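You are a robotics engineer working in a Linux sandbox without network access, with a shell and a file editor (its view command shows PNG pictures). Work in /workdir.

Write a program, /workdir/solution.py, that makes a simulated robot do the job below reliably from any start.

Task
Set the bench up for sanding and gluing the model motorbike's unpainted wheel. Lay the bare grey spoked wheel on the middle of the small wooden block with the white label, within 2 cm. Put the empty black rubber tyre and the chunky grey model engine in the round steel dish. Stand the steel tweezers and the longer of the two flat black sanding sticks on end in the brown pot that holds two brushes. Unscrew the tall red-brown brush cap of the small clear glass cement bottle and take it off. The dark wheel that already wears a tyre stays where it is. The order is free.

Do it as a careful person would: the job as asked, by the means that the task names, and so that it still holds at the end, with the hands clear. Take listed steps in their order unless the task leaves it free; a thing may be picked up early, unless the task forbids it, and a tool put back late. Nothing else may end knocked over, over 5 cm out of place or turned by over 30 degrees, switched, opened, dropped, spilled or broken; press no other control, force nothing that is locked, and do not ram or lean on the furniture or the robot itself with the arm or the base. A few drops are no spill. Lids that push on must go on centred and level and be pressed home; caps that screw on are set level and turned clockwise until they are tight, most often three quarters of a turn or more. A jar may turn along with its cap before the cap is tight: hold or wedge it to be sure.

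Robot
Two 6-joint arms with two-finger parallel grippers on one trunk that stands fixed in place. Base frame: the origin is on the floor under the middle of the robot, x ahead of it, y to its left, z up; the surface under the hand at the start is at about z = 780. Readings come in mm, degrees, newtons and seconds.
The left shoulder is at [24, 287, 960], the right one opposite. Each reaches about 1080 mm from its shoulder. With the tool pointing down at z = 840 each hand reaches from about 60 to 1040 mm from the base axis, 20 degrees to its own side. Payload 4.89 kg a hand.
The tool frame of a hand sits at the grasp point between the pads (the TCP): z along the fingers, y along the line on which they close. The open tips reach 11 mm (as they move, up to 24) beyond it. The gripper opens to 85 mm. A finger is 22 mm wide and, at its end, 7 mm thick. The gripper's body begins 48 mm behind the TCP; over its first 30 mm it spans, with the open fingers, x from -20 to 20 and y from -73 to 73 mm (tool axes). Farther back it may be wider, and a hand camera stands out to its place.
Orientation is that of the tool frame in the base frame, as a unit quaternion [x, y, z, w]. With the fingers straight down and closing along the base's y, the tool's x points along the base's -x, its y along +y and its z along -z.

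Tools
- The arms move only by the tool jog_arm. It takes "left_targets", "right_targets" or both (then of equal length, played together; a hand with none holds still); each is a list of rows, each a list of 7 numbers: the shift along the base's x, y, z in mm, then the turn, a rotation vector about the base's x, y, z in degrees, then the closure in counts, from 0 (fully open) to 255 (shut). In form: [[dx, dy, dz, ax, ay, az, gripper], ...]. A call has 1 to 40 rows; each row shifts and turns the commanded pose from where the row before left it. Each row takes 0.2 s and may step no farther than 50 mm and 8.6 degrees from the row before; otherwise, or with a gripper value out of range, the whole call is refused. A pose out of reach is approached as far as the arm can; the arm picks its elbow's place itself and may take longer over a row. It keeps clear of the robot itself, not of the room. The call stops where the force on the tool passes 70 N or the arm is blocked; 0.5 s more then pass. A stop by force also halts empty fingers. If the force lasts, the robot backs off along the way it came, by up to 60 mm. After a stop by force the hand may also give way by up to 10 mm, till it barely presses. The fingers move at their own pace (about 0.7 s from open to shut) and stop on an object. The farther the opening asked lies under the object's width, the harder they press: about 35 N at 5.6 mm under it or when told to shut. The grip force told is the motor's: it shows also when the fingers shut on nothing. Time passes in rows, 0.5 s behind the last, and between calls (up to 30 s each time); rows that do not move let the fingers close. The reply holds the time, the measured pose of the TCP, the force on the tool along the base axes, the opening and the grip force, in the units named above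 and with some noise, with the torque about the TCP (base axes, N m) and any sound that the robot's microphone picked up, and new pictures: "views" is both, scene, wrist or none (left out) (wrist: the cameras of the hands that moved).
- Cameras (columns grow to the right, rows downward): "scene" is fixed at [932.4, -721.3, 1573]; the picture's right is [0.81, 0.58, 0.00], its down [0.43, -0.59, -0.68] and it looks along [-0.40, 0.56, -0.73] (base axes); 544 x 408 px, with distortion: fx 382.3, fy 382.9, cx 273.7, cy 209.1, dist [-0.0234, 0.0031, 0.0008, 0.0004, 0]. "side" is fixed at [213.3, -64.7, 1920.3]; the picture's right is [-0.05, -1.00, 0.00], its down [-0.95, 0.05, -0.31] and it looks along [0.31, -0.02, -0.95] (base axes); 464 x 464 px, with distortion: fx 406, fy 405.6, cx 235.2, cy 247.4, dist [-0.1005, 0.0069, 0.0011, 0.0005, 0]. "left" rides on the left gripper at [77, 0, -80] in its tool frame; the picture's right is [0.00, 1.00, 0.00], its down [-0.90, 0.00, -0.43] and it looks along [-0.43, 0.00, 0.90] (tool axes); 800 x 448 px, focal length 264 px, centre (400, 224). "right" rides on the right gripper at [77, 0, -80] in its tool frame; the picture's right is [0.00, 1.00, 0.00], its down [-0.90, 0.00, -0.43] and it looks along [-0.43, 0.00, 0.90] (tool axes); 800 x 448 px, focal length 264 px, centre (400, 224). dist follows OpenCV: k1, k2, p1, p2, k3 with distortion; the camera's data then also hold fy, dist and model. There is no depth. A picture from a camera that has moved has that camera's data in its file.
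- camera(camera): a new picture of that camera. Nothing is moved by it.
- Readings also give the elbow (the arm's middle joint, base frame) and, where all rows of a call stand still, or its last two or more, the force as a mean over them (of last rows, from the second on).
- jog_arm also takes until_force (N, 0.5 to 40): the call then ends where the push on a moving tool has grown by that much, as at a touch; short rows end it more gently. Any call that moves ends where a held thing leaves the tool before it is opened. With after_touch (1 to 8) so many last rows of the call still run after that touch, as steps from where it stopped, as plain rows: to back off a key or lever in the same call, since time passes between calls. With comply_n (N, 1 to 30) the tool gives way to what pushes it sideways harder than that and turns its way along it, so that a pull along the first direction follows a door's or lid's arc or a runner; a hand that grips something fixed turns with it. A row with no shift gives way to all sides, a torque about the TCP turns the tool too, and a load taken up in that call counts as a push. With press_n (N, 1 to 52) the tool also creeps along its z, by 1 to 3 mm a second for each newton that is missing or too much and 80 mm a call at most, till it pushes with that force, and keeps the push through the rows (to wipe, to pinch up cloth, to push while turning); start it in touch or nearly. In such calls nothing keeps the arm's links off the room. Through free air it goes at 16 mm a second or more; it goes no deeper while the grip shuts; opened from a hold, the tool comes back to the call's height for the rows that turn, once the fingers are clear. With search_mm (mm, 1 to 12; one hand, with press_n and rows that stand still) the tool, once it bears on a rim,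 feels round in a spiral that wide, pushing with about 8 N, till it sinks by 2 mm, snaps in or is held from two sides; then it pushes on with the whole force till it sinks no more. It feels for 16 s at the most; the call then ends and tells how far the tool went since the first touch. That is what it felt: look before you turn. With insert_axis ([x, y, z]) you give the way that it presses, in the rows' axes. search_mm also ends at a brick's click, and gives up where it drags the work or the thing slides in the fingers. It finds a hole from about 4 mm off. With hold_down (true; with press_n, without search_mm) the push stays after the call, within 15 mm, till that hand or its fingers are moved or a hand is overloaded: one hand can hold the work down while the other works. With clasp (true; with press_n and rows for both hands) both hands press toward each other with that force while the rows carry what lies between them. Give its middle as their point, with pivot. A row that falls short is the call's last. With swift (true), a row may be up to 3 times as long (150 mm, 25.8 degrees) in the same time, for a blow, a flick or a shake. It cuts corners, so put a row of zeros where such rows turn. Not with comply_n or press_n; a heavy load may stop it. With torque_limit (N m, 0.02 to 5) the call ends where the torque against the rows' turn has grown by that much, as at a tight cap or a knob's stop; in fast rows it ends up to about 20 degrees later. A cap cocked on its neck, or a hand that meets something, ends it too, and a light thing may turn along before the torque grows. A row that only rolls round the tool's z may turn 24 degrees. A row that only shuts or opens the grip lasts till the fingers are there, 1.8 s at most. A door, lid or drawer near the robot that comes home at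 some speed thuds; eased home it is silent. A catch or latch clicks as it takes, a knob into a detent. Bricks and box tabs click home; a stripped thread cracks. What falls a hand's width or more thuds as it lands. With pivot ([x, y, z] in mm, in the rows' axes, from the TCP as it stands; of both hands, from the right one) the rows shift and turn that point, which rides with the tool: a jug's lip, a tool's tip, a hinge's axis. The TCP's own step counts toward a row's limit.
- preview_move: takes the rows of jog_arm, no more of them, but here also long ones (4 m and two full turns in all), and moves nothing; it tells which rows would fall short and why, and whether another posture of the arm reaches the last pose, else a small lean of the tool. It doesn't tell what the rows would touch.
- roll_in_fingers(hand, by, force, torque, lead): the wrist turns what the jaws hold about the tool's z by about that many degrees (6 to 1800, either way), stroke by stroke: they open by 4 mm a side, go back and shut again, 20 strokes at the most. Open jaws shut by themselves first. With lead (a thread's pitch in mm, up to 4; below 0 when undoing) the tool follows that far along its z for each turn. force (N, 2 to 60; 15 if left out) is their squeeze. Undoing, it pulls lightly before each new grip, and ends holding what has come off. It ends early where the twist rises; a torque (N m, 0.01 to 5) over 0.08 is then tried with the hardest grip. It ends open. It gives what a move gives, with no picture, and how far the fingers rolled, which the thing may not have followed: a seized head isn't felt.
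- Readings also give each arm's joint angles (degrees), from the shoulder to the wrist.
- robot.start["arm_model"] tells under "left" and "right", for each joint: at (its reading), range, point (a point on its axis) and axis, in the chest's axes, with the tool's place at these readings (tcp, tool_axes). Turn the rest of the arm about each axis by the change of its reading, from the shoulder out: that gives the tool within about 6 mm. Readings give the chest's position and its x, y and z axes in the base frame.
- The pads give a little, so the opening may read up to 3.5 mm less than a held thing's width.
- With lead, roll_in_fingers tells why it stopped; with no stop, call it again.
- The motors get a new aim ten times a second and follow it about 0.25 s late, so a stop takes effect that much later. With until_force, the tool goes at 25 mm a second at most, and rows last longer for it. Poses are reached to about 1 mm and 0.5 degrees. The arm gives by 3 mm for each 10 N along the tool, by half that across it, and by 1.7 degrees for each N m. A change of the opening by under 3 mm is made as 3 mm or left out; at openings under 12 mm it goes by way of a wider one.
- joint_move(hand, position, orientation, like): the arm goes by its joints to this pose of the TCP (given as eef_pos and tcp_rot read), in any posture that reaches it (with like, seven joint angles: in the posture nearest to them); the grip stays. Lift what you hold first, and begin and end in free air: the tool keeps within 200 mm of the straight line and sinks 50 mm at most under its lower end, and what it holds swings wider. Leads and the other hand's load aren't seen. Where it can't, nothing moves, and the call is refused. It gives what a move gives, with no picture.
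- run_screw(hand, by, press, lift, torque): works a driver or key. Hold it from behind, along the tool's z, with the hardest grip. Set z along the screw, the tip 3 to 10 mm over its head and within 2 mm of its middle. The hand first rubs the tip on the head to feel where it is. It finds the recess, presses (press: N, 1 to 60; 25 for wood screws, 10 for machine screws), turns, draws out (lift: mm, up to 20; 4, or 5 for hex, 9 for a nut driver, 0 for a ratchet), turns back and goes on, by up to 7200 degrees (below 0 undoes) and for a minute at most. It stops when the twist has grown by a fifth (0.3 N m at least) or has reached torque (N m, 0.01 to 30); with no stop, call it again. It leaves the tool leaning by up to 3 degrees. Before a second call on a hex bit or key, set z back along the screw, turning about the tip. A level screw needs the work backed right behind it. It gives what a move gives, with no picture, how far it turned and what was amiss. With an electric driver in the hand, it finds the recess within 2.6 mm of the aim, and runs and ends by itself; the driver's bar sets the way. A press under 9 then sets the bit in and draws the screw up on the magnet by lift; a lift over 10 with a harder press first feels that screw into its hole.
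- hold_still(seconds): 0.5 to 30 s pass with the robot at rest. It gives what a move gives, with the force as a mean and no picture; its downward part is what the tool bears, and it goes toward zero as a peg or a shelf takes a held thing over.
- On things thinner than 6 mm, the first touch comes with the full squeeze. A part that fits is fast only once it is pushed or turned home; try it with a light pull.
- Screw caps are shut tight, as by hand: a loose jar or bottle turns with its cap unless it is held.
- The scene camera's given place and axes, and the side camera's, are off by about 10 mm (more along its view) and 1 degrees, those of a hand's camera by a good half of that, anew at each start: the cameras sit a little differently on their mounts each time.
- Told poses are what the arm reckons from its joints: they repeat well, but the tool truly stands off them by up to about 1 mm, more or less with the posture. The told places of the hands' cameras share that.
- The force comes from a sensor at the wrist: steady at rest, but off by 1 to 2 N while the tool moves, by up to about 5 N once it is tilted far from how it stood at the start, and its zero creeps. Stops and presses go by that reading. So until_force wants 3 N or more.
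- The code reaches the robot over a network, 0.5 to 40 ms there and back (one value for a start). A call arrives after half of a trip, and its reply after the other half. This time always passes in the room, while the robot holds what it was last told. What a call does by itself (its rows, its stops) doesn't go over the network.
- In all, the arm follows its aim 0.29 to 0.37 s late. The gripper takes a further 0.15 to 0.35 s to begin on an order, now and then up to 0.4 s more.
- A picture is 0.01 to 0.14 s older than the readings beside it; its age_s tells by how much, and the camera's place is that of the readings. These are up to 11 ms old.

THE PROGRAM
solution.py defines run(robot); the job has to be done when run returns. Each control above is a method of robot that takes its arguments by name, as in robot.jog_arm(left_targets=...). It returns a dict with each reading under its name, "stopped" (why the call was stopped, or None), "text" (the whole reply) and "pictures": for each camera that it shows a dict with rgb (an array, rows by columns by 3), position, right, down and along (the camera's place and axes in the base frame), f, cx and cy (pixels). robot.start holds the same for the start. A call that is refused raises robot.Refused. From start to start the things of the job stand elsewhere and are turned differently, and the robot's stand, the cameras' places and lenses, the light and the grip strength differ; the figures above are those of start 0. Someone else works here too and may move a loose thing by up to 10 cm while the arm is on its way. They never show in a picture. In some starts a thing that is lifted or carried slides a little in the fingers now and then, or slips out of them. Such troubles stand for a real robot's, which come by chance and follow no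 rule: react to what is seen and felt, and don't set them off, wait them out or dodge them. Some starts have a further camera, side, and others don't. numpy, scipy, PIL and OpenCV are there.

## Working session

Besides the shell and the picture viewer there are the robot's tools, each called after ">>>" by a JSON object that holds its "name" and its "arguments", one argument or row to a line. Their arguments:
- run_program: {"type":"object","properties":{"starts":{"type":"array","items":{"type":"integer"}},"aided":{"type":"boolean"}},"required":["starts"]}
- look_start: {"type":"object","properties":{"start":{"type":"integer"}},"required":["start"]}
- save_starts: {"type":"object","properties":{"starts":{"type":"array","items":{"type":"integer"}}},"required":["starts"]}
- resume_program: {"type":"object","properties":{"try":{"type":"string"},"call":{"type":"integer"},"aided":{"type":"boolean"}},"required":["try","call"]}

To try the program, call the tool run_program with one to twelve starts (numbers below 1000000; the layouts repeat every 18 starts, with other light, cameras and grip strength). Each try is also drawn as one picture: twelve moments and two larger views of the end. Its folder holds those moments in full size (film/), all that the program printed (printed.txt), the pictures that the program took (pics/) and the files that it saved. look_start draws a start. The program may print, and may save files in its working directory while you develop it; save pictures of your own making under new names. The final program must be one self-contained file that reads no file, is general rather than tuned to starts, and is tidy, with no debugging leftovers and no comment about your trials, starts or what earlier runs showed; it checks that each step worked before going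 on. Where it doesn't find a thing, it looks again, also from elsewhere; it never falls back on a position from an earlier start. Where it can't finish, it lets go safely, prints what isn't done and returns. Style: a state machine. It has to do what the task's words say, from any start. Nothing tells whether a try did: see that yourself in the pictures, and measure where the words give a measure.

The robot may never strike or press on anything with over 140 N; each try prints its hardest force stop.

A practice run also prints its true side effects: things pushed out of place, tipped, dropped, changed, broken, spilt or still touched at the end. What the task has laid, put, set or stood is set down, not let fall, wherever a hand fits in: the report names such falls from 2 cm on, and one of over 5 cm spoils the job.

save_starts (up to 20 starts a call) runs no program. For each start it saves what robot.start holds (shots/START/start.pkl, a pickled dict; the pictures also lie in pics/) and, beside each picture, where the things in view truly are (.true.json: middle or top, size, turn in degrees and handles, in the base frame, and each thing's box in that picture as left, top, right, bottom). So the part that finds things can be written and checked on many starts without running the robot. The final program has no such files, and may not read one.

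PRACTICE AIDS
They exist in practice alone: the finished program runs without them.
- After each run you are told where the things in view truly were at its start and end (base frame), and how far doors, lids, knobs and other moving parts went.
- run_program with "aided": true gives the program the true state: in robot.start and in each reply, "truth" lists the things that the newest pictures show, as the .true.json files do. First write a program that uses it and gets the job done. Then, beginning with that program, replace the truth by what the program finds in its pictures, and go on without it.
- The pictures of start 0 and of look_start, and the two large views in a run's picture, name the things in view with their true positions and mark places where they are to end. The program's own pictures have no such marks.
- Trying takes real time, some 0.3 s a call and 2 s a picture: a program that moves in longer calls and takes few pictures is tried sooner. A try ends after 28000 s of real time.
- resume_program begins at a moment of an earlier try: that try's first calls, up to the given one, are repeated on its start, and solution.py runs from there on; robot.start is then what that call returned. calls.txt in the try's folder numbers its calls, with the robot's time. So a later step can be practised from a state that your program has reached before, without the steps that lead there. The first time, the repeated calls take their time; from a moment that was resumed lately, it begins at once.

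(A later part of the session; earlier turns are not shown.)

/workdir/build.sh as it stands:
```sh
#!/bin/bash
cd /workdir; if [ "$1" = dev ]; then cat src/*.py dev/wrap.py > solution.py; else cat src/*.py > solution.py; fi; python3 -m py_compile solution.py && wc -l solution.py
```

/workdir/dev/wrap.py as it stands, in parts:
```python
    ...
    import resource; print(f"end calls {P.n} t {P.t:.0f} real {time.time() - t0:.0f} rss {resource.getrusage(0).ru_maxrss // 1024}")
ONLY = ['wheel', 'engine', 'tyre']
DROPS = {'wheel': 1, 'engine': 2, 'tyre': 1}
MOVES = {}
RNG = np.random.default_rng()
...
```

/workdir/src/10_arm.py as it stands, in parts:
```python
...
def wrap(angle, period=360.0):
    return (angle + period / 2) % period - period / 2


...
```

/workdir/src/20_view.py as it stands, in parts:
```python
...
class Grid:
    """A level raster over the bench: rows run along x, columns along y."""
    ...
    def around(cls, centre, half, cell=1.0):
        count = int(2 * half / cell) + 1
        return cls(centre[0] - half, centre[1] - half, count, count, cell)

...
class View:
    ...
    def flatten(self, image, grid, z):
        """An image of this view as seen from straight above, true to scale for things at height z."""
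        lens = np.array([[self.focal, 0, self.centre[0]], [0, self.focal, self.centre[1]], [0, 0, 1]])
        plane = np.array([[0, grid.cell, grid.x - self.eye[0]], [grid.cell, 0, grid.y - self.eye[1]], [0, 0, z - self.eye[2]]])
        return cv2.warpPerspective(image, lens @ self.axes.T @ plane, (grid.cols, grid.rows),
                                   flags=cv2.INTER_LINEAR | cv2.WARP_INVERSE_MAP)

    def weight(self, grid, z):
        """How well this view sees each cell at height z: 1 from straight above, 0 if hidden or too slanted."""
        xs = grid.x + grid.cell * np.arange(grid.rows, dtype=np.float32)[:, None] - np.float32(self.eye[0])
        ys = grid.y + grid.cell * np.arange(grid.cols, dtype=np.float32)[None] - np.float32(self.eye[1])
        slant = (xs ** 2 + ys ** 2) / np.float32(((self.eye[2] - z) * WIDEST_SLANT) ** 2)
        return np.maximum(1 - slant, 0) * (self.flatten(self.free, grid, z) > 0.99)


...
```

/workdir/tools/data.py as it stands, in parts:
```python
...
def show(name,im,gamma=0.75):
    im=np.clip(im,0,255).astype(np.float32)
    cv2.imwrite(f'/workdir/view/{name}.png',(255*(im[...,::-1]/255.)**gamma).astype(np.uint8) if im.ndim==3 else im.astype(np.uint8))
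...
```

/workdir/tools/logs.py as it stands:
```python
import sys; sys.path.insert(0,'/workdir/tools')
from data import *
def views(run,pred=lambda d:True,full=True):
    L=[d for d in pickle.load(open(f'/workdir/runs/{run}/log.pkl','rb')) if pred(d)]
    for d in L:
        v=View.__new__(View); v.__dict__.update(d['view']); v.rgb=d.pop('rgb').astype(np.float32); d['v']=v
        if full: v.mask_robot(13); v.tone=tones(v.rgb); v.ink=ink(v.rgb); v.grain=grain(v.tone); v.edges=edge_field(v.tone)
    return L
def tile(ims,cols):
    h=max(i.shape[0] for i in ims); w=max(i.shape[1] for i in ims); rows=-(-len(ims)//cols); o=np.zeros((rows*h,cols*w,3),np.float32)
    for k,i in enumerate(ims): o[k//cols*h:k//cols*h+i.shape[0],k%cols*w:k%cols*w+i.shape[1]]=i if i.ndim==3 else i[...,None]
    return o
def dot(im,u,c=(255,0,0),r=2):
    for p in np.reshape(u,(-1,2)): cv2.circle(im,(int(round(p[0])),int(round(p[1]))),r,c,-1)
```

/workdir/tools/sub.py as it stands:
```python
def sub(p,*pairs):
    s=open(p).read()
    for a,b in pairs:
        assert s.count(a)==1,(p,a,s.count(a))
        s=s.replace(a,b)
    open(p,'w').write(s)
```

```bash
cd /workdir && sed -n '1,45p' runs/026_start118/log.txt | cut -c1-220; awk '/^== (9[5-9]|10[0-4]) /{p=1;print;next} /^== /{p=0} p' runs/026_start118/replies.txt | grep "==\|eef_pos\|wrist_force\|stopped\|opening" | cut -c1-200; cat dev/v_tag.py
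```

```text
[0 t0 r0] survey:
      lamp [ 734.2  466.1 1166.6] true [740.0, 468.0, 1173.0] mounts {'left': array([ 0.3, -0.1, -0.3,  0.4, -0.6,  2.7]), 'right': array([ 0.6, -0.8,  0.1, -2.5,  2.4, -9.9])}
      wheel: [778.  26.]0.61 [837. 300.]0.35 [607. -57.]0.27 [840. -39.]0.26 err [-1.6  1. ] turn 0
      tyre: [785. 173.]0.84 [833. 295.]0.38 [723. 260.]0.27 [958.  -4.]0.25 err [-1.   0.6] turn 0
      engine: [609. -55.]0.52 [ 902. -208.]0.45 [998.  36.]0.27 [958.  54.]0.25 err [-0.  -0.8] turn 1
      tweezers: [689. 240.]0.45 [549. -37.]0.44 [562. -68.]0.44 [390. 219.]0.41 err [130.9 298.9] turn -112
      sanding stick: [ 800. -251.]0.45 [ 801. -270.]0.29 [1016.  -17.]0.27 [948. -96.]0.24 err [-1.9 -1.1] turn -0
      cement bottle: [ 828. -138.]0.53 [ 806. -415.]0.52 [ 425. -287.]0.24 [1095.    2.]0.21 err [-1.  0.] turn 0
      wooden block: [334. 228.]0.80 [344. 126.]0.30 [917.   9.]0.26 [905. -13.]0.22 err [-0.6  1. ] turn -1
      steel dish: [ 358. -103.]0.70 [ 970. -304.]0.18 [906. -19.]0.16 [919. -78.]0.15 err [-0.4 -0.6] turn 0
      brush pot: [ 433. -264.]0.49 [ 932. -280.]0.14 [802. 256.]0.10 [ 569. -312.]0.09 err [-0.5  0. ] turn -4
[67 t91 r166] start:wheel
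      look wooden block at [334.4 228. ]: [344. 126.]0.30 [917.   9.]0.26 [905. -13.]0.22 [334. 228.]0.88c
      located wooden block [334.5 227.7 779.6] 6 s 0.88 err [-0.5  0.7] turn -0
      look wheel at [778.4  26. ]: [837. 300.]0.35 [607. -57.]0.27 [779.  26.]0.59c
      located wheel [779.3  26.  782. ] 0 s 0.59 err [-0.7  1. ] turn 0
      grasp right [779.3  26.  803.6  -0.    0. ]
[93 t139 r230] approach:wheel
[101 t154 r249] take:wheel
      feel 14.1 at [779.5  27.6 802.3   0.2  -0. ]
new: a finger came down on something beside the wheel
[102 t156 r261] recover:wheel
[104 t158 r268] start:wheel
      located wooden block [334.5 227.7 779.6] 6 s 0.88 err [-0.5  0.7] turn -0
      ~106 tiny black bracket [642.  18. 785.] -> [637.   6. 785.] yaw -93.0->-56.0
      look wheel at [779.3  26. ]: [909.  26.]0.46 [779. 156.]0.46 [649.  26.]0.46 [ 779. -104.]0.46 [837. 300.]0.35 [607. -57.]0.27 [777.  25.]0.64c
      located wheel [776.8  24.6 782.6] 0 s 0.64 err [-0.2 -0.4] turn 0
      grasp right [776.8  24.6 804.2  60.    0. ]
[116 t165 r287] approach:wheel
[122 t171 r298] take:wheel
      feel 12.2 at [776.4  25.  801.   59.9   0.2]
      squeeze 56.0 17.4
      ~128 grey spoked wheel [777.  25. 791.] -> [777.  24. 806.] yaw -72.0->-72.0
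[128 t180 r338] carry:wheel
      located wooden block [334.5 227.7 779.6] 6 s 0.88 err [-0.5  0.7] turn -0
      seat [334.5 227.7 817.2  60.    0. ] off [0. 0. 0.] m 10.7
      DROP at row 20
      ~130 grey spoked wheel [777.  24. 806.] -> [616. 111. 791.] yaw -72.0->-78.0
      ! call 130: the held thing left the tool (injected)
carry: the right hand was stopped: the held thing left the tool (injected)
[130 t184 r348] recover:wheel
[132 t186 r355] start:wheel
      located wooden block [334.5 227.7 779.6] 6 s 0.88 err [-0.5  0.7] turn -0
      look wheel at [567.2 137.9]: [697. 138.]0.46 [567. 268.]0.46 [437. 138.]0.46 [567.   8.]0.46 [616. 111.]0.70c [614. 110.]0.64c
      located wheel [615.7 110.8 782.6] 0 s 0.70 err [-0.3 -0.2] turn 0
== 95 jog_arm approach:wheel
left_eef_pos: [330.8, 689.5, 1058.1]
left_wrist_force: [-0.1, -0.3, -0.7]
left_opening: 85.1
right_eef_pos: [329.7, -687.8, 1061.2]
right_wrist_force: [0.3, -0.4, 0.1]
right_opening: 85.1
== 96 jog_arm approach:wheel
left_eef_pos: [330.8, 689.2, 1058.1]
left_wrist_force: [-0.1, -0.3, -0.7]
left_opening: 85.1
right_eef_pos: [329.7, -687.9, 1061.2]
right_wrist_force: [0.0, -0.4, 0.1]
right_opening: 69.2
== 97 preview_move approach:wheel
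== 98 jog_arm approach:wheel
left_eef_pos: [330.7, 689.5, 1058.1]
left_wrist_force: [0.4, -0.1, -0.5]
left_opening: 85.1
right_eef_pos: [810.2, 28.0, 832.8]
right_wrist_force: [-0.5, -1.0, 0.4]
right_opening: 69.2
== 99 camera approach:wheel
== 100 preview_move approach:wheel
== 101 jog_arm approach:wheel
left_eef_pos: [330.7, 689.5, 1058.1]
left_wrist_force: [0.1, 0.1, -0.4]
left_opening: 85.1
right_eef_pos: [779.6, 27.6, 824.9]
right_wrist_force: [0.2, -0.2, 0.6]
right_opening: 69.2
== 102 jog_arm take:wheel
left_eef_pos: [330.6, 689.5, 1058.1]
left_wrist_force: [0.4, 0.1, -0.5]
left_opening: 85.1
right_eef_pos: [779.5, 27.6, 802.3]
right_wrist_force: [0.5, 0.1, 1.6]
right_opening: 69.2
stopped in row 8 (right hand): the force on the tool changed by as much as was asked; the commanded pose now lies on the row's line, as far along as the tool got
== 103 jog_arm recover:wheel
left_eef_pos: [330.6, 689.5, 1058.1]
left_wrist_force: [0.3, 0.2, -0.5]
left_opening: 85.1
right_eef_pos: [779.5, 27.5, 802.7]
right_wrist_force: [0.3, 0.4, 2.3]
right_opening: 69.2
== 104 jog_arm recover:wheel
left_eef_pos: [330.7, 689.5, 1058.1]
left_wrist_force: [0.6, 0.3, -0.5]
left_opening: 85.1
right_eef_pos: [779.4, 27.7, 817.0]
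right_wrist_force: [0.4, -0.3, -0.4]
right_opening: 69.2
import sys; sys.path.insert(0,'tools')
from logs import *
run,lo,hi=sys.argv[1],int(sys.argv[2]),int(sys.argv[3]); k=float(sys.argv[4]) if len(sys.argv)>4 else .5; ims=[]
for d in views(run,lambda d:lo<=d['call']<=hi,False):
    im=cv2.resize(d['v'].rgb,None,fx=k,fy=k,interpolation=cv2.INTER_AREA); cv2.putText(im,f"{d['call']} {d['tag']}",(2,12),0,.45,(255,0,0),1); ims.append(im)
show('a',tile(ims,int(1600//(800*k))),0.7)
```

```bash
cd /workdir && cat > dev/v_tmp.py <<'E'
import sys; sys.path.insert(0,'/workdir/tools')
from logs import *
A=views('026_start118',lambda d:82<=d['call']<=93)
B=views('026_start118',lambda d:105<=d['call']<=116)
g=Grid.around([700,0],170,0.5)
ims=[]
for L in (A,B):
    num=sum(d['v'].flatten(d['v'].rgb,g,785)*d['v'].weight(g,785)[...,None] for d in L); den=sum(d['v'].weight(g,785)[...,None] for d in L)+1e-3
    ims.append((num/den)[::-1,::-1])
show('a',tile(ims,2))
E
python3 dev/v_tmp.py
```

```text
(no output)
```

View /workdir/view/a.png

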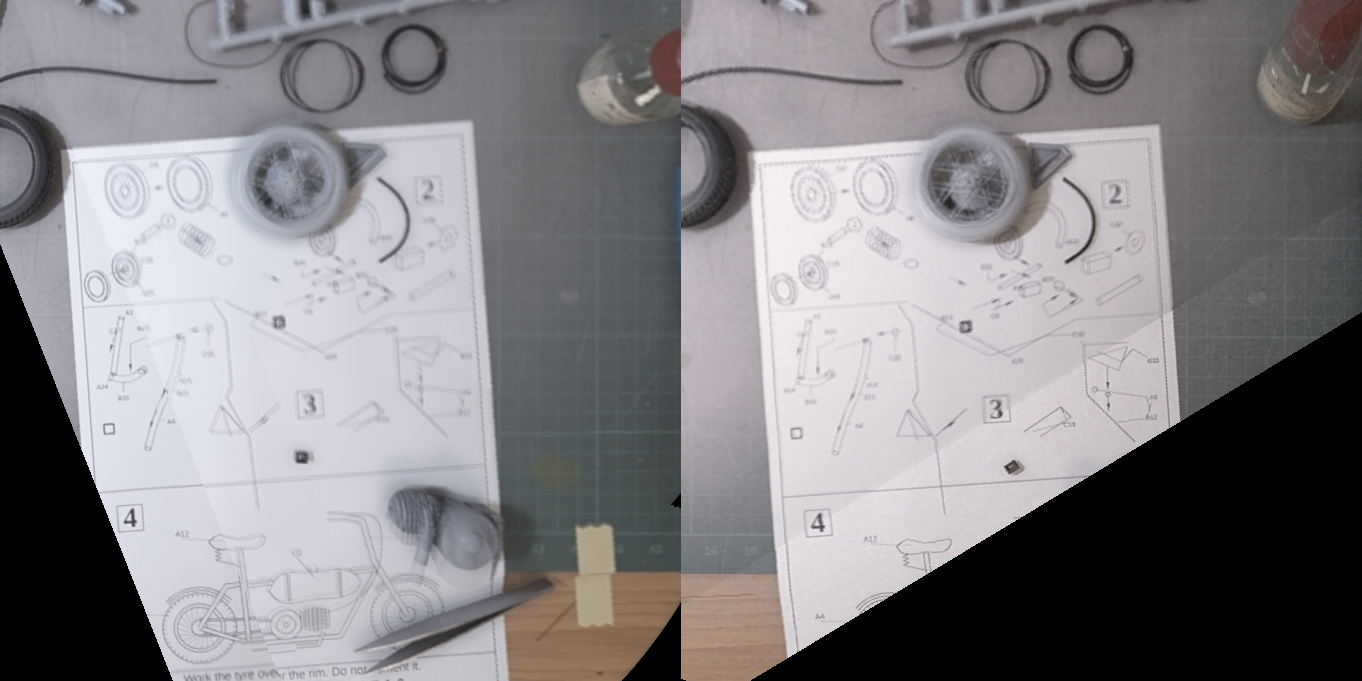

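```bash
cd /workdir && python3 - <<'E'
import sys; sys.path.insert(0,'/workdir/tools')
from sub import sub
sub('dev/wrap.py',("ONLY = ['wheel', 'engine', 'tyre']\nDROPS = {'wheel': 1, 'engine': 2, 'tyre': 1}\nMOVES = {}","ONLY = ['tweezers', 'sanding stick', 'cap']\nDROPS = {'tweezers': 1, 'sanding stick': 1, 'cap': 1}\nMOVES = {'cement bottle': 1}"))
E
./build.sh dev
```

```text
1872 solution.py
```

>>> {"name": "run_program", "arguments": {
  "starts": [118,119,120],
  "aided": true
}}

```text
start 118: the program ran to its end; ended at 1042 s after 843 calls; force stops 1, the hardest at 104 N; side effects: turntable was pushed out of place; picture: runs/027_start118/film.png
truly, at the start (base frame, mm): grey spoked wheel middle [780.0, 25.0, 791.0], turned -75.0 degrees; wooden display base middle [335.0, 227.0, 789.0], turned 6.0 degrees; black rubber tyre middle [786.0, 172.0, 790.0]; dish top [358.0, -102.0, 794.0], turned -83.0 degrees; grey model engine middle [608.0, -47.0, 796.0], turned -94.0 degrees; steel tweezers middle [556.0, -60.0, 785.0], turned 112.0 degrees; brush pot middle [433.0, -264.0, 822.0], turned 167.0 degrees; broad sanding stick middle [802.0, -250.0, 785.0], turned -154.0 degrees; glass cement bottle middle [829.0, -138.0, 806.0], turned -94.0 degrees; timer dial middle [575.0, -335.0, 828.0], turned to 0.0 degrees (shut 0.0, open 355.0); kitchen timer middle [575.0, -335.0, 797.0], turned -90.0 degrees; right mouse button middle [656.0, -235.0, 810.0], turned to -0.0 degrees (shut 0.0, open 2.0); left mouse button middle [653.0, -200.0, 810.0], turned to -0.0 degrees (shut 0.0, open 2.0); scroll wheel middle [662.0, -217.0, 802.0], turned to 0.0 degrees (shut 0.0, open 360.0); black computer mouse middle [630.0, -219.0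, 801.0], turned -87.0 degrees; green paint brush middle [414.0, -271.0, 848.0], turned -103.0 degrees
truly, at the end (base frame, mm): grey spoked wheel middle [780.0, 25.0, 791.0], turned -75.0 degrees; wooden display base middle [335.0, 227.0, 789.0], turned 6.0 degrees; black rubber tyre middle [786.0, 172.0, 790.0]; dish top [358.0, -102.0, 794.0], turned -83.0 degrees; grey model engine middle [608.0, -47.0, 796.0], turned -94.0 degrees; steel tweezers middle [555.0, -94.0, 787.0], turned 105.0 degrees; brush pot middle [433.0, -264.0, 822.0], turned 167.0 degrees; broad sanding stick middle [425.0, -293.0, 855.0], turned -107.0 degrees; glass cement bottle middle [829.0, -138.0, 806.0], turned -94.0 degrees; wooden stirrer middle [557.0, 605.0, 781.0], turned -88.0 degrees; yellow paint brush middle [592.0, 591.0, 782.0], turned -96.0 degrees; pencil middle [600.0, -575.0, 784.0], turned -2.0 degrees; blue paint brush middle [631.0, 615.0, 783.0], turned -85.0 degrees; magnifying glass middle [650.0, -700.0, 789.0], turned -20.0 degrees
truly, parts that move: timer dial turns from 0 (shut) to 355 (open) degrees: 0 at the start, 0 to 0 on the way, 0 at the end; right mouse button turns from 0 (shut) to 2 (open) degrees: -0 at the start, -0 to -0 on the way, -0 at the end; left mouse button turns from 0 (shut) to 2 (open) degrees: -0 at the start, -0 to -0 on the way, -0 at the end; scroll wheel turns from 0 (shut) to 360 (open) degrees: 0 at the start, 0 to 0 on the way, 0 at the end; lamp head turns from -25 (shut) to 45 (open) degrees: 0 at the start, 0 to 0 on the way, 0 at the end; tweezer leg turns from 0 (shut) to 6 (open) degrees: -0 at the start, -0 to -0 on the way, -0 at the end; nipper handle turns from 0 (shut) to 18 (open) degrees: -0 at the start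, -0 to -0 on the way, -0 at the end; turntable plate turns from 0 (shut) to 360 (open) degrees: 0 at the start, 0 to 15.9 on the way, 15.9 at the end
      ! call 107: the held thing left the tool (injected)
      ! call 107: ['heard: thud']
carry: the left hand was stopped: the held thing left the tool (injected)
start: the tweezers is not to be seen
      ! call 279: stopped in row 10 (right hand): the force on the tool passed its limit at 104 N (the readings are from after the stop); the commanded pose is now the measured one
carry: the right hand was stopped: stopped in row 10 (right hand): the force on the tool passed its limit at 104 N (the readings are from after the stop); the commanded pose is now the measured one
start: the tweezers is not to be seen
start: no hand can take the tweezers to the brush pot
approach: the tweezers is no longer where it was
start: no hand can take the tweezers to the brush pot
      ! call 692: the held thing left the tool (injected)
carry: the right hand was stopped: the held thing left the tool (injected)
hold_bottle: the hands can't meet at the bottle
      ! call 815: the held thing left the tool (injected)
lay_cap: the right hand was stopped: the held thing left the tool (injected)
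Not done: the wheel is not at the wooden block; the engine is not at the steel dish; the tyre is not at the steel dish; the tweezers is not at the brush pot
end calls 843 t 1042 real 2253 rss 863

start 119: the program ran to its end; ended at 1329 s after 1181 calls; force stops 0; side effects: none; picture: runs/027_start119/film.png
truly, at the start (base frame, mm): grey spoked wheel middle [696.0, -25.0, 791.0], turned 0.0 degrees; wooden display base middle [360.0, 302.0, 789.0], turned 25.0 degrees; black rubber tyre middle [737.0, 222.0, 790.0]; dish top [247.0, 92.0, 794.0], turned 38.0 degrees; grey model engine middle [496.0, 19.0, 793.0], turned -124.0 degrees; steel tweezers middle [661.0, 66.0, 788.0], turned 75.0 degrees; brush pot middle [399.0, -375.0, 822.0], turned -51.0 degrees; broad sanding stick middle [752.0, -200.0, 785.0], turned -154.0 degrees; glass cement bottle middle [779.0, -88.0, 806.0], turned -94.0 degrees; instruction sheet middle [607.0, 75.0, 783.0], its own corners [[452.0, 168.0, 780.0], [467.0, -39.0, 780.0], [761.0, -18.0, 783.0], [746.0, 189.0, 784.0]], 100% lying open; narrow sprue middle [648.0, 307.0, 787.0], turned -90.0 degrees; tweezer leg middle [664.0, 57.0, 788.0], turned to -0.0 degrees (shut 0.0, open 6.0); lamp head middle [690.0, 518.0, 1173.0], turned to 0.0 degrees (shut -25.0, open 45.0); timer dial middle [525.0, -285.0, 828.0], turned to 0.0 degrees (shut 0.0, open 355.0); long black tubing middle [782.0, 184.0, 784.0]; curved black tubing middle [711.0, 21.0, 784.0]
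truly, at the end (base frame, mm): grey spoked wheel middle [696.0, -25.0, 791.0], turned 0.0 degrees; wooden display base middle [360.0, 302.0, 789.0], turned 25.0 degrees; black rubber tyre middle [737.0, 222.0, 790.0]; dish top [247.0, 92.0, 794.0], turned 38.0 degrees; grey model engine middle [496.0, 19.0, 793.0], turned -124.0 degrees; steel tweezers middle [400.0, -383.0, 831.0], turned 7.0 degrees; brush pot middle [399.0, -375.0, 822.0], turned -51.0 degrees; broad sanding stick middle [387.0, -382.0, 848.0], turned 64.0 degrees; glass cement bottle middle [779.0, -88.0, 806.0], turned -94.0 degrees; wooden stirrer middle [507.0, 655.0, 781.0], turned -88.0 degrees; yellow paint brush middle [542.0, 640.0, 782.0], turned -96.0 degrees; blue paint brush middle [581.0, 665.0, 783.0], turned -85.0 degrees; white paint brush middle [411.0, -395.0, 850.0], turned 55.0 degrees; tweezer leg middle [394.0, -390.0, 836.0], turned to -0.0 degrees (shut 0.0, open 6.0); pencil middle [550.0, -524.0, 784.0], turned -3.0 degrees; green paint brush middle [420.0, -378.0, 848.0], turned 42.0 degrees
truly, parts that move: tweezer leg turns from 0 (shut) to 6 (open) degrees: -0 at the start, -0 to -0 on the way, -0 at the end; lamp head turns from -25 (shut) to 45 (open) degrees: 0 at the start, 0 to 0 on the way, 0 at the end; timer dial turns from 0 (shut) to 355 (open) degrees: 0 at the start, 0 to 0 on the way, -0 at the end; left mouse button turns from 0 (shut) to 2 (open) degrees: -0 at the start, -0 to -0 on the way, -0 at the end; right mouse button turns from 0 (shut) to 2 (open) degrees: -0 at the start, -0 to -0 on the way, -0 at the end; scroll wheel turns from 0 (shut) to 360 (open) degrees: 0 at the start, 0 to 0 on the way, 0 at the end; nipper handle turns from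 0 (shut) to 18 (open) degrees: -0 at the start, -0 to -0 on the way, -0 at the end; turntable switch turns from 0 (shut) to 24 (open) degrees: -0 at the start, -0 to -0 on the way, -0 at the end
      ! call 105: stopped in row 4 (left hand): the held thing left the tool; the commanded pose is now the measured one
new: the left hand was stopped: stopped in row 4 (left hand): the held thing left the tool; the commanded pose is now the measured one
      ! call 133: the held thing left the tool (injected)
carry: the left hand was stopped: the held thing left the tool (injected)
new: the fingers did not shut on the tweezers
start: the tweezers is not to be seen
start: no hand can take the tweezers to the brush pot
      ! call 562: stopped in row 11 (right hand): the held thing left the tool; the commanded pose is now the measured one
carry: the right hand was stopped: stopped in row 11 (right hand): the held thing left the tool; the commanded pose is now the measured one
      ! call 686: stopped in row 11 (right hand): the held thing left the tool; the commanded pose is now the measured one
carry: the right hand was stopped: stopped in row 11 (right hand): the held thing left the tool; the commanded pose is now the measured one
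start: the tweezers is not to be seen
start: the tweezers is not to be seen
      ! call 1010: the held thing left the tool (injected)
carry: the left hand was stopped: the held thing left the tool (injected)
hold_bottle: the cement bottle is no longer where it was
      ! call 1153: the held thing left the tool (injected)
      ! call 1153: ['heard: thud']
lay_cap: the right hand was stopped: the held thing left the tool (injected)
Not done: the wheel is not at the wooden block; the engine is not at the steel dish; the tyre is not at the steel dish; the tweezers is not at the brush pot
end calls 1181 t 1329 real 2791 rss 1044

start 120: the program ran to its end; ended at 513 s after 362 calls; force stops 0; side effects: sander coarse was dropped, not set down; picture: runs/027_start120/film.png
truly, at the start (base frame, mm): grey spoked wheel middle [816.0, 148.0, 791.0], turned -63.0 degrees; wooden display base middle [378.0, 269.0, 789.0], turned 158.0 degrees; black rubber tyre middle [836.0, 272.0, 790.0]; dish top [344.0, 87.0, 794.0], turned -146.0 degrees; grey model engine middle [710.0, 152.0, 796.0], turned 103.0 degrees; steel tweezers middle [684.0, 99.0, 788.0], turned -174.0 degrees; brush pot middle [489.0, -20.0, 822.0], turned 127.0 degrees; broad sanding stick middle [852.0, -150.0, 785.0], turned -154.0 degrees; glass cement bottle middle [879.0, -38.0, 806.0], turned -94.0 degrees; timer dial middle [625.0, -235.0, 828.0], turned to 0.0 degrees (shut 0.0, open 355.0); green paint brush middle [470.0, -13.0, 848.0], turned -143.0 degrees; white paint brush middle [488.0, 0.0, 848.0], turned -143.0 degrees; kitchen timer middle [625.0, -235.0, 797.0], turned -90.0 degrees; right mouse button middle [706.0, -135.0, 810.0], turned to -0.0 degrees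 (shut 0.0, open 2.0); left mouse button middle [703.0, -100.0, 810.0], turned to -0.0 degrees (shut 0.0, open 2.0); black computer mouse middle [680.0, -119.0, 801.0], turned -87.0 degrees
truly, at the end (base frame, mm): grey spoked wheel middle [816.0, 148.0, 791.0], turned -63.0 degrees; wooden display base middle [378.0, 269.0, 789.0], turned 158.0 degrees; black rubber tyre middle [836.0, 272.0, 790.0]; dish top [344.0, 87.0, 794.0], turned -146.0 degrees; grey model engine middle [710.0, 152.0, 796.0], turned 103.0 degrees; steel tweezers middle [505.0, -12.0, 872.0], turned 49.0 degrees; brush pot middle [489.0, -20.0, 822.0], turned 127.0 degrees; broad sanding stick middle [362.0, -151.0, 782.0], turned 0.0 degrees; glass cement bottle middle [878.0, -38.0, 806.0], turned -94.0 degrees; wooden stirrer middle [607.0, 705.0, 781.0], turned -88.0 degrees; yellow paint brush middle [642.0, 691.0, 782.0], turned -96.0 degrees; blue paint brush middle [681.0, 715.0, 783.0], turned -85.0 degrees
truly, parts that move: timer dial turns from 0 (shut) to 355 (open) degrees: 0 at the start, 0 to 0 on the way, 0 at the end; right mouse button turns from 0 (shut) to 2 (open) degrees: -0 at the start, -0 to -0 on the way, -0 at the end; left mouse button turns from 0 (shut) to 2 (open) degrees: -0 at the start, -0 to -0 on the way, -0 at the end; lamp head turns from -25 (shut) to 45 (open) degrees: 0 at the start, 0 to 0 on the way, 0 at the end; tweezer leg turns from 0 (shut) to 6 (open) degrees: -0 at the start, -0 to 2.1 on the way, -0 at the end; scroll wheel turns from 0 (shut) to 360 (open) degrees: 0 at the start, 0 to 0 on the way, 0 at the end; nipper handle turns from 0 (shut) to 18 (open) degrees: -0 at the start, -0 to -0 on the way, -0 at the end; turntable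 switch turns from 0 (shut) to 24 (open) degrees: -0 at the start, -0 to -0 on the way, -0 at the end
      ! call 107: the held thing left the tool (injected)
      ! call 107: ['heard: thud']
carry: the left hand was stopped: the held thing left the tool (injected)
      ! call 151: the held thing left the tool (injected)
      ! call 151: ['heard: thud']
carry: the left hand was stopped: the held thing left the tool (injected)
check_place: the sanding stick is not in its place
set_down: the sanding stick did not come to rest in its place
      ! call 224: stopped in row 9 (right hand): the held thing left the tool; the commanded pose is now the measured one
carry: the right hand was stopped: stopped in row 9 (right hand): the held thing left the tool; the commanded pose is now the measured one
hold_bottle: the cement bottle is no longer where it was
lay_cap: there is no clear way for the right hand
Not done: the wheel is not at the wooden block; the engine is not at the steel dish; the tyre is not at the steel dish
end calls 362 t 513 real 1125 rss 701
```

```bash
cd /workdir; sed -n '/start:tweezers/,/start:cap/p' runs/027_start118/log.txt | cut -c1-210 | grep -v "lamp" | head -130
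```

```text
[67 t91 r175] start:tweezers
      look brush pot at [ 432.5 -264. ]: [ 932. -280.]0.13 [ 210. -471.]0.10 [ 569. -313.]0.09 [ 433. -264.]0.56c
      located brush pot [ 432.8 -264.3  779.6] 164 s 0.56 err [-0.2 -0.3] turn -3
      look tweezers at [558. -60.]: [ 760. -190.]0.41 [390. 219.]0.41 [558. -59.]0.53c [549. -38.]0.47c
      located tweezers [557.6 -59.5 778. ] 111 s 0.53 err [-0.3 -0.2] turn -1
      grasp left [ 572.8 -100.3  805.3  -69.5  -30. ]
[91 t133 r229] approach:tweezers
[99 t148 r247] take:tweezers
      feel 14.7 at [ 573.5 -100.7  809.3  -69.6  -30.1]
      squeeze 3.2 39.0
      ~105 steel tweezers [555. -60. 785.] -> [555. -60. 799.] yaw 109.0->109.0
[105 t156 r273] carry:tweezers
      located brush pot [ 432.8 -264.3  779.6] 164 s 0.56 err [-0.2 -0.3] turn -3
      seat [ 434.2 -211.   882.5  -81.5   64.4] off [ 6.2 21.1  9. ] m 7.5
      DROP at row 5
      ~107 steel tweezers [555. -60. 799.] -> [555. -94. 787.] yaw 109.0->105.0
      ! call 107: the held thing left the tool (injected)
      ! call 107: ['heard: thud']
carry: the left hand was stopped: the held thing left the tool (injected)
[107 t158 r280] recover:tweezers
[109 t160 r282] start:tweezers
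      located brush pot [ 432.8 -264.3  779.6] 164 s 0.56 err [-0.2 -0.3] turn -3
      look tweezers at [ 531.2 -111. ]: [ 661. -111.]0.50 [531.  19.]0.50 [ 401. -111.]0.50 [ 531. -241.]0.50
      look tweezers at [ 661.2 -111. ]: [531.  19.]0.50 [ 401. -111.]0.50 [ 531. -241.]0.50
      look tweezers at [531.2  19. ]: [ 401. -111.]0.50 [ 531. -241.]0.50
      look tweezers at [ 401.2 -111. ]: [ 531. -241.]0.50 [545. -92.]0.46 [544. -66.]0.41
      look tweezers at [ 531.2 -241. ]: [545. -92.]0.46 [544. -66.]0.41
      look tweezers at [544.6 -92.5]: 
start: the tweezers is not to be seen
[181 t217 r404] recover:tweezers
[181 t217 r404] survey:tweezers
      tweezers: [1028. -357.]0.52 [1035. -363.]0.50 [697. 284.]0.46 [342. 155.]0.43 [ 760. -190.]0.42 [390. 219.]0.39 [282. 211.]0.36 [392. 221.]0.33 err [ 471.5 -264. ] turn -63
[237 t293 r557] start:tweezers
      located brush pot [ 432.8 -264.3  779.6] 164 s 0.56 err [-0.2 -0.3] turn -3
      look tweezers at [1028.4 -357.5]: [697. 284.]0.46 [342. 155.]0.43 [ 760. -190.]0.42 [390. 219.]0.39 [282. 211.]0.36 [392. 221.]0.33 [1048. -361.]0.50c [1045. -362.]0.50c [1130. -317.]0.42
      look tweezers at [697. 284.]: [1048. -361.]0.50c [342. 155.]0.43 [1130. -317.]0.42 [ 760. -190.]0.42 [390. 219.]0.39 [282. 211.]0.36 [392. 221.]0.33
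      located tweezers [1047.8 -361.3  779.9] 39 s 0.50 err [ 490.9 -267.8] turn -66
      grasp right [1015.6 -387.4  807.3 -141.   -20. ]
[263 t342 r634] approach:tweezers
[271 t357 r656] take:tweezers
      feel 11.2 at [1012.6 -384.8  807.  -140.6  -20.1]
      squeeze 4.8 39.0
      ~277 turntable plate [ 931. -451.  815.] -> [ 929. -454.  821.] yaw None->None
      ~277 display turntable [ 911. -450.  795.] -> [ 910. -452.  800.] yaw -91.0->-91.0
      ~277 display turntable cord [1123. -324.  798.] -> [1122. -324.  805.] yaw None->None
      ~277 turntable switch [ 834. -449.  805.] -> [ 833. -451.  808.] yaw None->None
[277 t366 r687] carry:tweezers
      located brush pot [ 432.8 -264.3  779.6] 164 s 0.56 err [-0.2 -0.3] turn -3
      seat [ 448.2 -212.1  880.3 -106.5   74.4] off [ 6.2 21.1  9. ] m 2.0
      ~279 turntable plate [ 929. -454.  821.] -> [ 885. -386.  815.] yaw None->None
      ~279 display turntable [ 910. -452.  800.] -> [ 865. -384.  795.] yaw -91.0->-97.0
      ~279 turntable switch [ 833. -451.  808.] -> [ 789. -375.  805.] yaw None->None
      ! call 279: stopped in row 10 (right hand): the force on the tool passed its limit at 104 N (the readings are from after the stop); the commanded pose is now the measured one
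carry: the right hand was stopped: stopped in row 10 (right hand): the force on the tool passed its limit at 104 N (the readings are from after the stop); the commanded pose is now the measured one
[279 t369 r701] recover:tweezers
[281 t372 r706] start:tweezers
      located brush pot [ 432.8 -264.3  779.6] 164 s 0.56 err [-0.2 -0.3] turn -3
      ~289 display turntable cord [1122. -324.  805.] -> [1102. -303.  799.] yaw None->None
      look tweezers at [ 914.9 -333.5]: [1045. -334.]0.50 [ 915. -204.]0.50 [ 785. -334.]0.50 [ 915. -464.]0.50 [1011. -322.]0.47 [1014. -321.]0.46 [ 817. -253.]0.41
      look tweezers at [1044.9 -333.5]: [ 915. -204.]0.50 [ 785. -334.]0.50 [ 915. -464.]0.50 [ 817. -253.]0.41 [1154. -293.]0.56 [1002. -328.]0.49c [1003. -329.]0.44c
      look tweezers at [1153.7 -292.7]: [ 915. -204.]0.50 [ 785. -334.]0.50 [ 915. -464.]0.50 [ 817. -253.]0.41 [1110. -301.]0.49c [1107. -302.]0.49c [1151. -293.]0.47c [1076. -300.]0.42
      look tweezers at [ 914.9 -203.5]: [ 785. -334.]0.50 [ 915. -464.]0.50 [1076. -300.]0.42 [ 817. -253.]0.41 [1011. -319.]0.42
      look tweezers at [ 784.9 -333.5]: [ 915. -464.]0.50 [1076. -300.]0.42 [1011. -319.]0.42 [ 770. -225.]0.55 [ 753. -187.]0.41
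      look tweezers at [ 770.  -225.3]: [ 915. -464.]0.50 [1076. -300.]0.42 [1011. -319.]0.42 [ 773. -224.]0.46c [ 772. -224.]0.44c
      look tweezers at [ 914.9 -463.5]: [1076. -300.]0.42 [1011. -319.]0.42 [1026. -318.]0.50
      look tweezers at [1026.4 -318.2]: [1108. -300.]0.47 [1105. -301.]0.42 [1014. -323.]0.41c
      look tweezers at [1108.3 -299.7]: [1047. -309.]0.52 [1156. -293.]0.50c [1110. -300.]0.48c [1044. -311.]0.46 [1149. -295.]0.42c
      look tweezers at [1047.2 -308.7]: [1156. -293.]0.50c [1152. -292.]0.49 [ 997. -331.]0.49c [1147. -293.]0.46 [1003. -325.]0.44c
start: the tweezers is not to be seen
[402 t487 r988] recover:tweezers
[402 t487 r988] survey:tweezers
      tweezers: [1010. -322.]0.47 [1002. -317.]0.45 [390. 219.]0.44 [341. 156.]0.44 [ 758. -190.]0.42 [930. 389.]0.40 [282. 211.]0.38 err [ 453.3 -228.3] turn -82
[460 t567 r1177] start:tweezers
      located brush pot [ 432.8 -264.3  779.6] 164 s 0.56 err [-0.2 -0.3] turn -3
      look tweezers at [1010.2 -321.7]: [390. 219.]0.44 [341. 156.]0.44 [ 758. -190.]0.42 [930. 389.]0.40 [282. 211.]0.38 [1115. -298.]0.40
      look tweezers at [390.1 218.6]: [ 758. -190.]0.42 [1115. -298.]0.40 [930. 389.]0.40 [282. 211.]0.38
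      look tweezers at [ 758. -190.]: [1115. -298.]0.40 [930. 389.]0.40 [282. 211.]0.38
      look tweezers at [1115.3 -297.5]: [930. 389.]0.40 [282. 211.]0.38 [1155. -293.]0.53c [1032. -315.]0.49 [1049. -308.]0.49 [1157. -292.]0.46c
      look tweezers at [1032.4 -315.3]: [1155. -293.]0.53c [930. 389.]0.40 [282. 211.]0.38 [1150. -293.]0.56 [1027. -322.]0.41c [1105. -302.]0.41
      look tweezers at [1149.7 -293.5]: [1155. -293.]0.53c [930. 389.]0.40 [282. 211.]0.38 [1156. -292.]0.49c [1112. -301.]0.47c [1074. -303.]0.44 [1075. -301.]0.42
      located tweezers [1154.6 -292.9  778.4] -165 s 0.53 err [ 597.6 -199.4] turn 90
start: no hand can take the tweezers to the brush pot
[536 t664 r1386] recover:tweezers
[536 t664 r1386] start:tweezers
      located brush pot [ 432.8 -264.3  779.6] 164 s 0.56 err [-0.2 -0.3] turn -3
      look tweezers at [1154.6 -292.9]: [1285. -293.]0.50 [1155. -163.]0.50 [1025. -293.]0.50 [1155. -423.]0.50 [930. 389.]0.40 [282. 211.]0.38 [1109. -301.]0.51c [1156. -293.]0.50c [1151. -294.]0.43c [1075. -3
      look tweezers at [1024.6 -292.9]: [1155. -423.]0.50 [1109. -301.]0.51c [1156. -293.]0.50c [930. 389.]0.40 [282. 211.]0.38 [1035. -315.]0.43c [1151. -293.]0.41 [1105. -301.]0.40
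      look tweezers at [1154.6 -422.9]: [1109. -301.]0.51c [1156. -293.]0.50c [1151. -293.]0.41 [1105. -301.]0.40 [930. 389.]0.40 [282. 211.]0.38 [1160. -292.]0.55 [1107. -304.]0.50 [1108. -307.]0.46 [1107. -29
      look tweezers at [1160.2 -292.2]: [1109. -301.]0.51c [1156. -293.]0.50c [930. 389.]0.40 [282. 211.]0.38 [1110. -301.]0.52c [1157. -292.]0.52c [1110. -301.]0.49c [1107. -302.]0.48c [1082. -299.]0.44
      located tweezers [1109.7 -300.7  782. ] -1 s 0.52 err [ 552.8 -207.3] turn -106
      grasp right [1066.2 -299.7  809.3   -1.4   30. ]
[584 t708 r1476] approach:tweezers
approach: the tweezers is no longer where it was
[588 t718 r1489] recover:tweezers
[590 t720 r1492] start:tweezers
      located brush pot [ 432.8 -264.3  779.6] 164 s 0.56 err [-0.2 -0.3] turn -3
      look tweezers at [1109.7 -300.7]: [1240. -301.]0.50 [1110. -171.]0.50 [ 980. -301.]0.50 [1110. -431.]0.50 [930. 389.]0.40 [282. 211.]0.38 [1049. -308.]0.51 [1156. -292.]0.50c [1108. -300.]0.50c [1043. -31
      look tweezers at [1048.5 -308.1]: [1240. -301.]0.50 [1110. -171.]0.50 [1110. -431.]0.50 [1156. -292.]0.50c [930. 389.]0.40 [282. 211.]0.38 [1155. -292.]0.49 [1154. -293.]0.43 [1103. -302.]0.41c [ 906. -22
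      look tweezers at [1109.7 -170.7]: [1110. -431.]0.50 [1155. -292.]0.49 [1156. -292.]0.50c [1154. -293.]0.43 [ 906. -224.]0.40 [930. 389.]0.40 [282. 211.]0.38 [1144. -292.]0.45
      look tweezers at [1109.7 -430.7]: [1155. -292.]0.49 [1144. -292.]0.45 [1156. -292.]0.50c [1154. -293.]0.43 [ 906. -224.]0.40 [930. 389.]0.40 [282. 211.]0.38 [1154. -294.]0.53 [1003. -328.]0.50 [1153. -296
      look tweezers at [1154.2 -294.3]: [1003. -328.]0.50 [1003. -332.]0.47 [1036. -317.]0.47 [1026. -321.]0.46 [1156. -292.]0.50c [ 906. -224.]0.40 [930. 389.]0.40 [282. 211.]0.38 [1156. -292.]0.52c [1121. -29
      look tweezers at [1002.7 -327.7]: [1156. -292.]0.52c [1156. -292.]0.50c [ 906. -224.]0.40 [930. 389.]0.40 [282. 211.]0.38 [ 998. -330.]0.46c [1043. -313.]0.40c
      located tweezers [1156.4 -292.1  778. ] -165 s 0.52 err [ 599.5 -198.7] turn 90
start: no hand can take the tweezers to the brush pot
[662 t783 r1646] give_up:tweezers
[666 t790 r1655] start:sanding stick
      located brush pot [ 432.8 -264.3  779.6] 164 s 0.56 err [-0.2 -0.3] turn -3
      look sanding stick at [ 800.4 -250.9]: [856. 261.]0.25 [ 242. -398.]0.25 [ 801. -251.]0.55c [ 727. -330.]0.30 [ 726. -332.]0.27
      located sanding stick [ 801.  -250.7  783.5] -154 s 0.55 err [-1.  -0.7] turn -0
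      grasp right [ 754.6 -273.   810.7 -154.3  -30. ]
[678 t801 r1684] approach:sanding stick
[684 t812 r1704] take:sanding stick
      feel 10.3 at [ 758.4 -273.6  808.8 -154.2  -30.3]
      squeeze 21.7 17.2
      ~690 broad sanding stick [ 802. -250.  785.] -> [ 802. -250.  800.] yaw -155.0->-155.0
[690 t821 r1722] carry:sanding stick
      located brush pot [ 432.8 -264.3  779.6] 164 s 0.56 err [-0.2 -0.3] turn -3
      seat [ 416.2 -320.4  904.6   73.5   65.5] off [ -6.2 -21.1   9. ] m 5.3
      DROP at row 2
      ~692 broad sanding stick [ 802. -250.  800.] -> [ 798. -252.  785.] yaw -155.0->-152.0
      ! call 692: the held thing left the tool (injected)
carry: the right hand was stopped: the held thing left the tool (injected)
[692 t823 r1728] recover:sanding stick
[694 t826 r1732] start:sanding stick
      located brush pot [ 432.8 -264.3  779.6] 164 s 0.56 err [-0.2 -0.3] turn -3
      look sanding stick at [ 800.8 -250. ]: [ 931. -250.]0.37 [ 801. -120.]0.37 [ 671. -250.]0.37 [ 801. -380.]0.37 [ 796. -253.]0.61c [ 795. -253.]0.50c
      located sanding stick [ 796.3 -253.1  782.6] -152 s 0.61 err [-1.7 -1.1] turn -0
      grasp right [ 747.7 -278.7  808.9 -152.2  -40. ]
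[706 t836 r1759] approach:sanding stick
[712 t847 r1774] take:sanding stick
```

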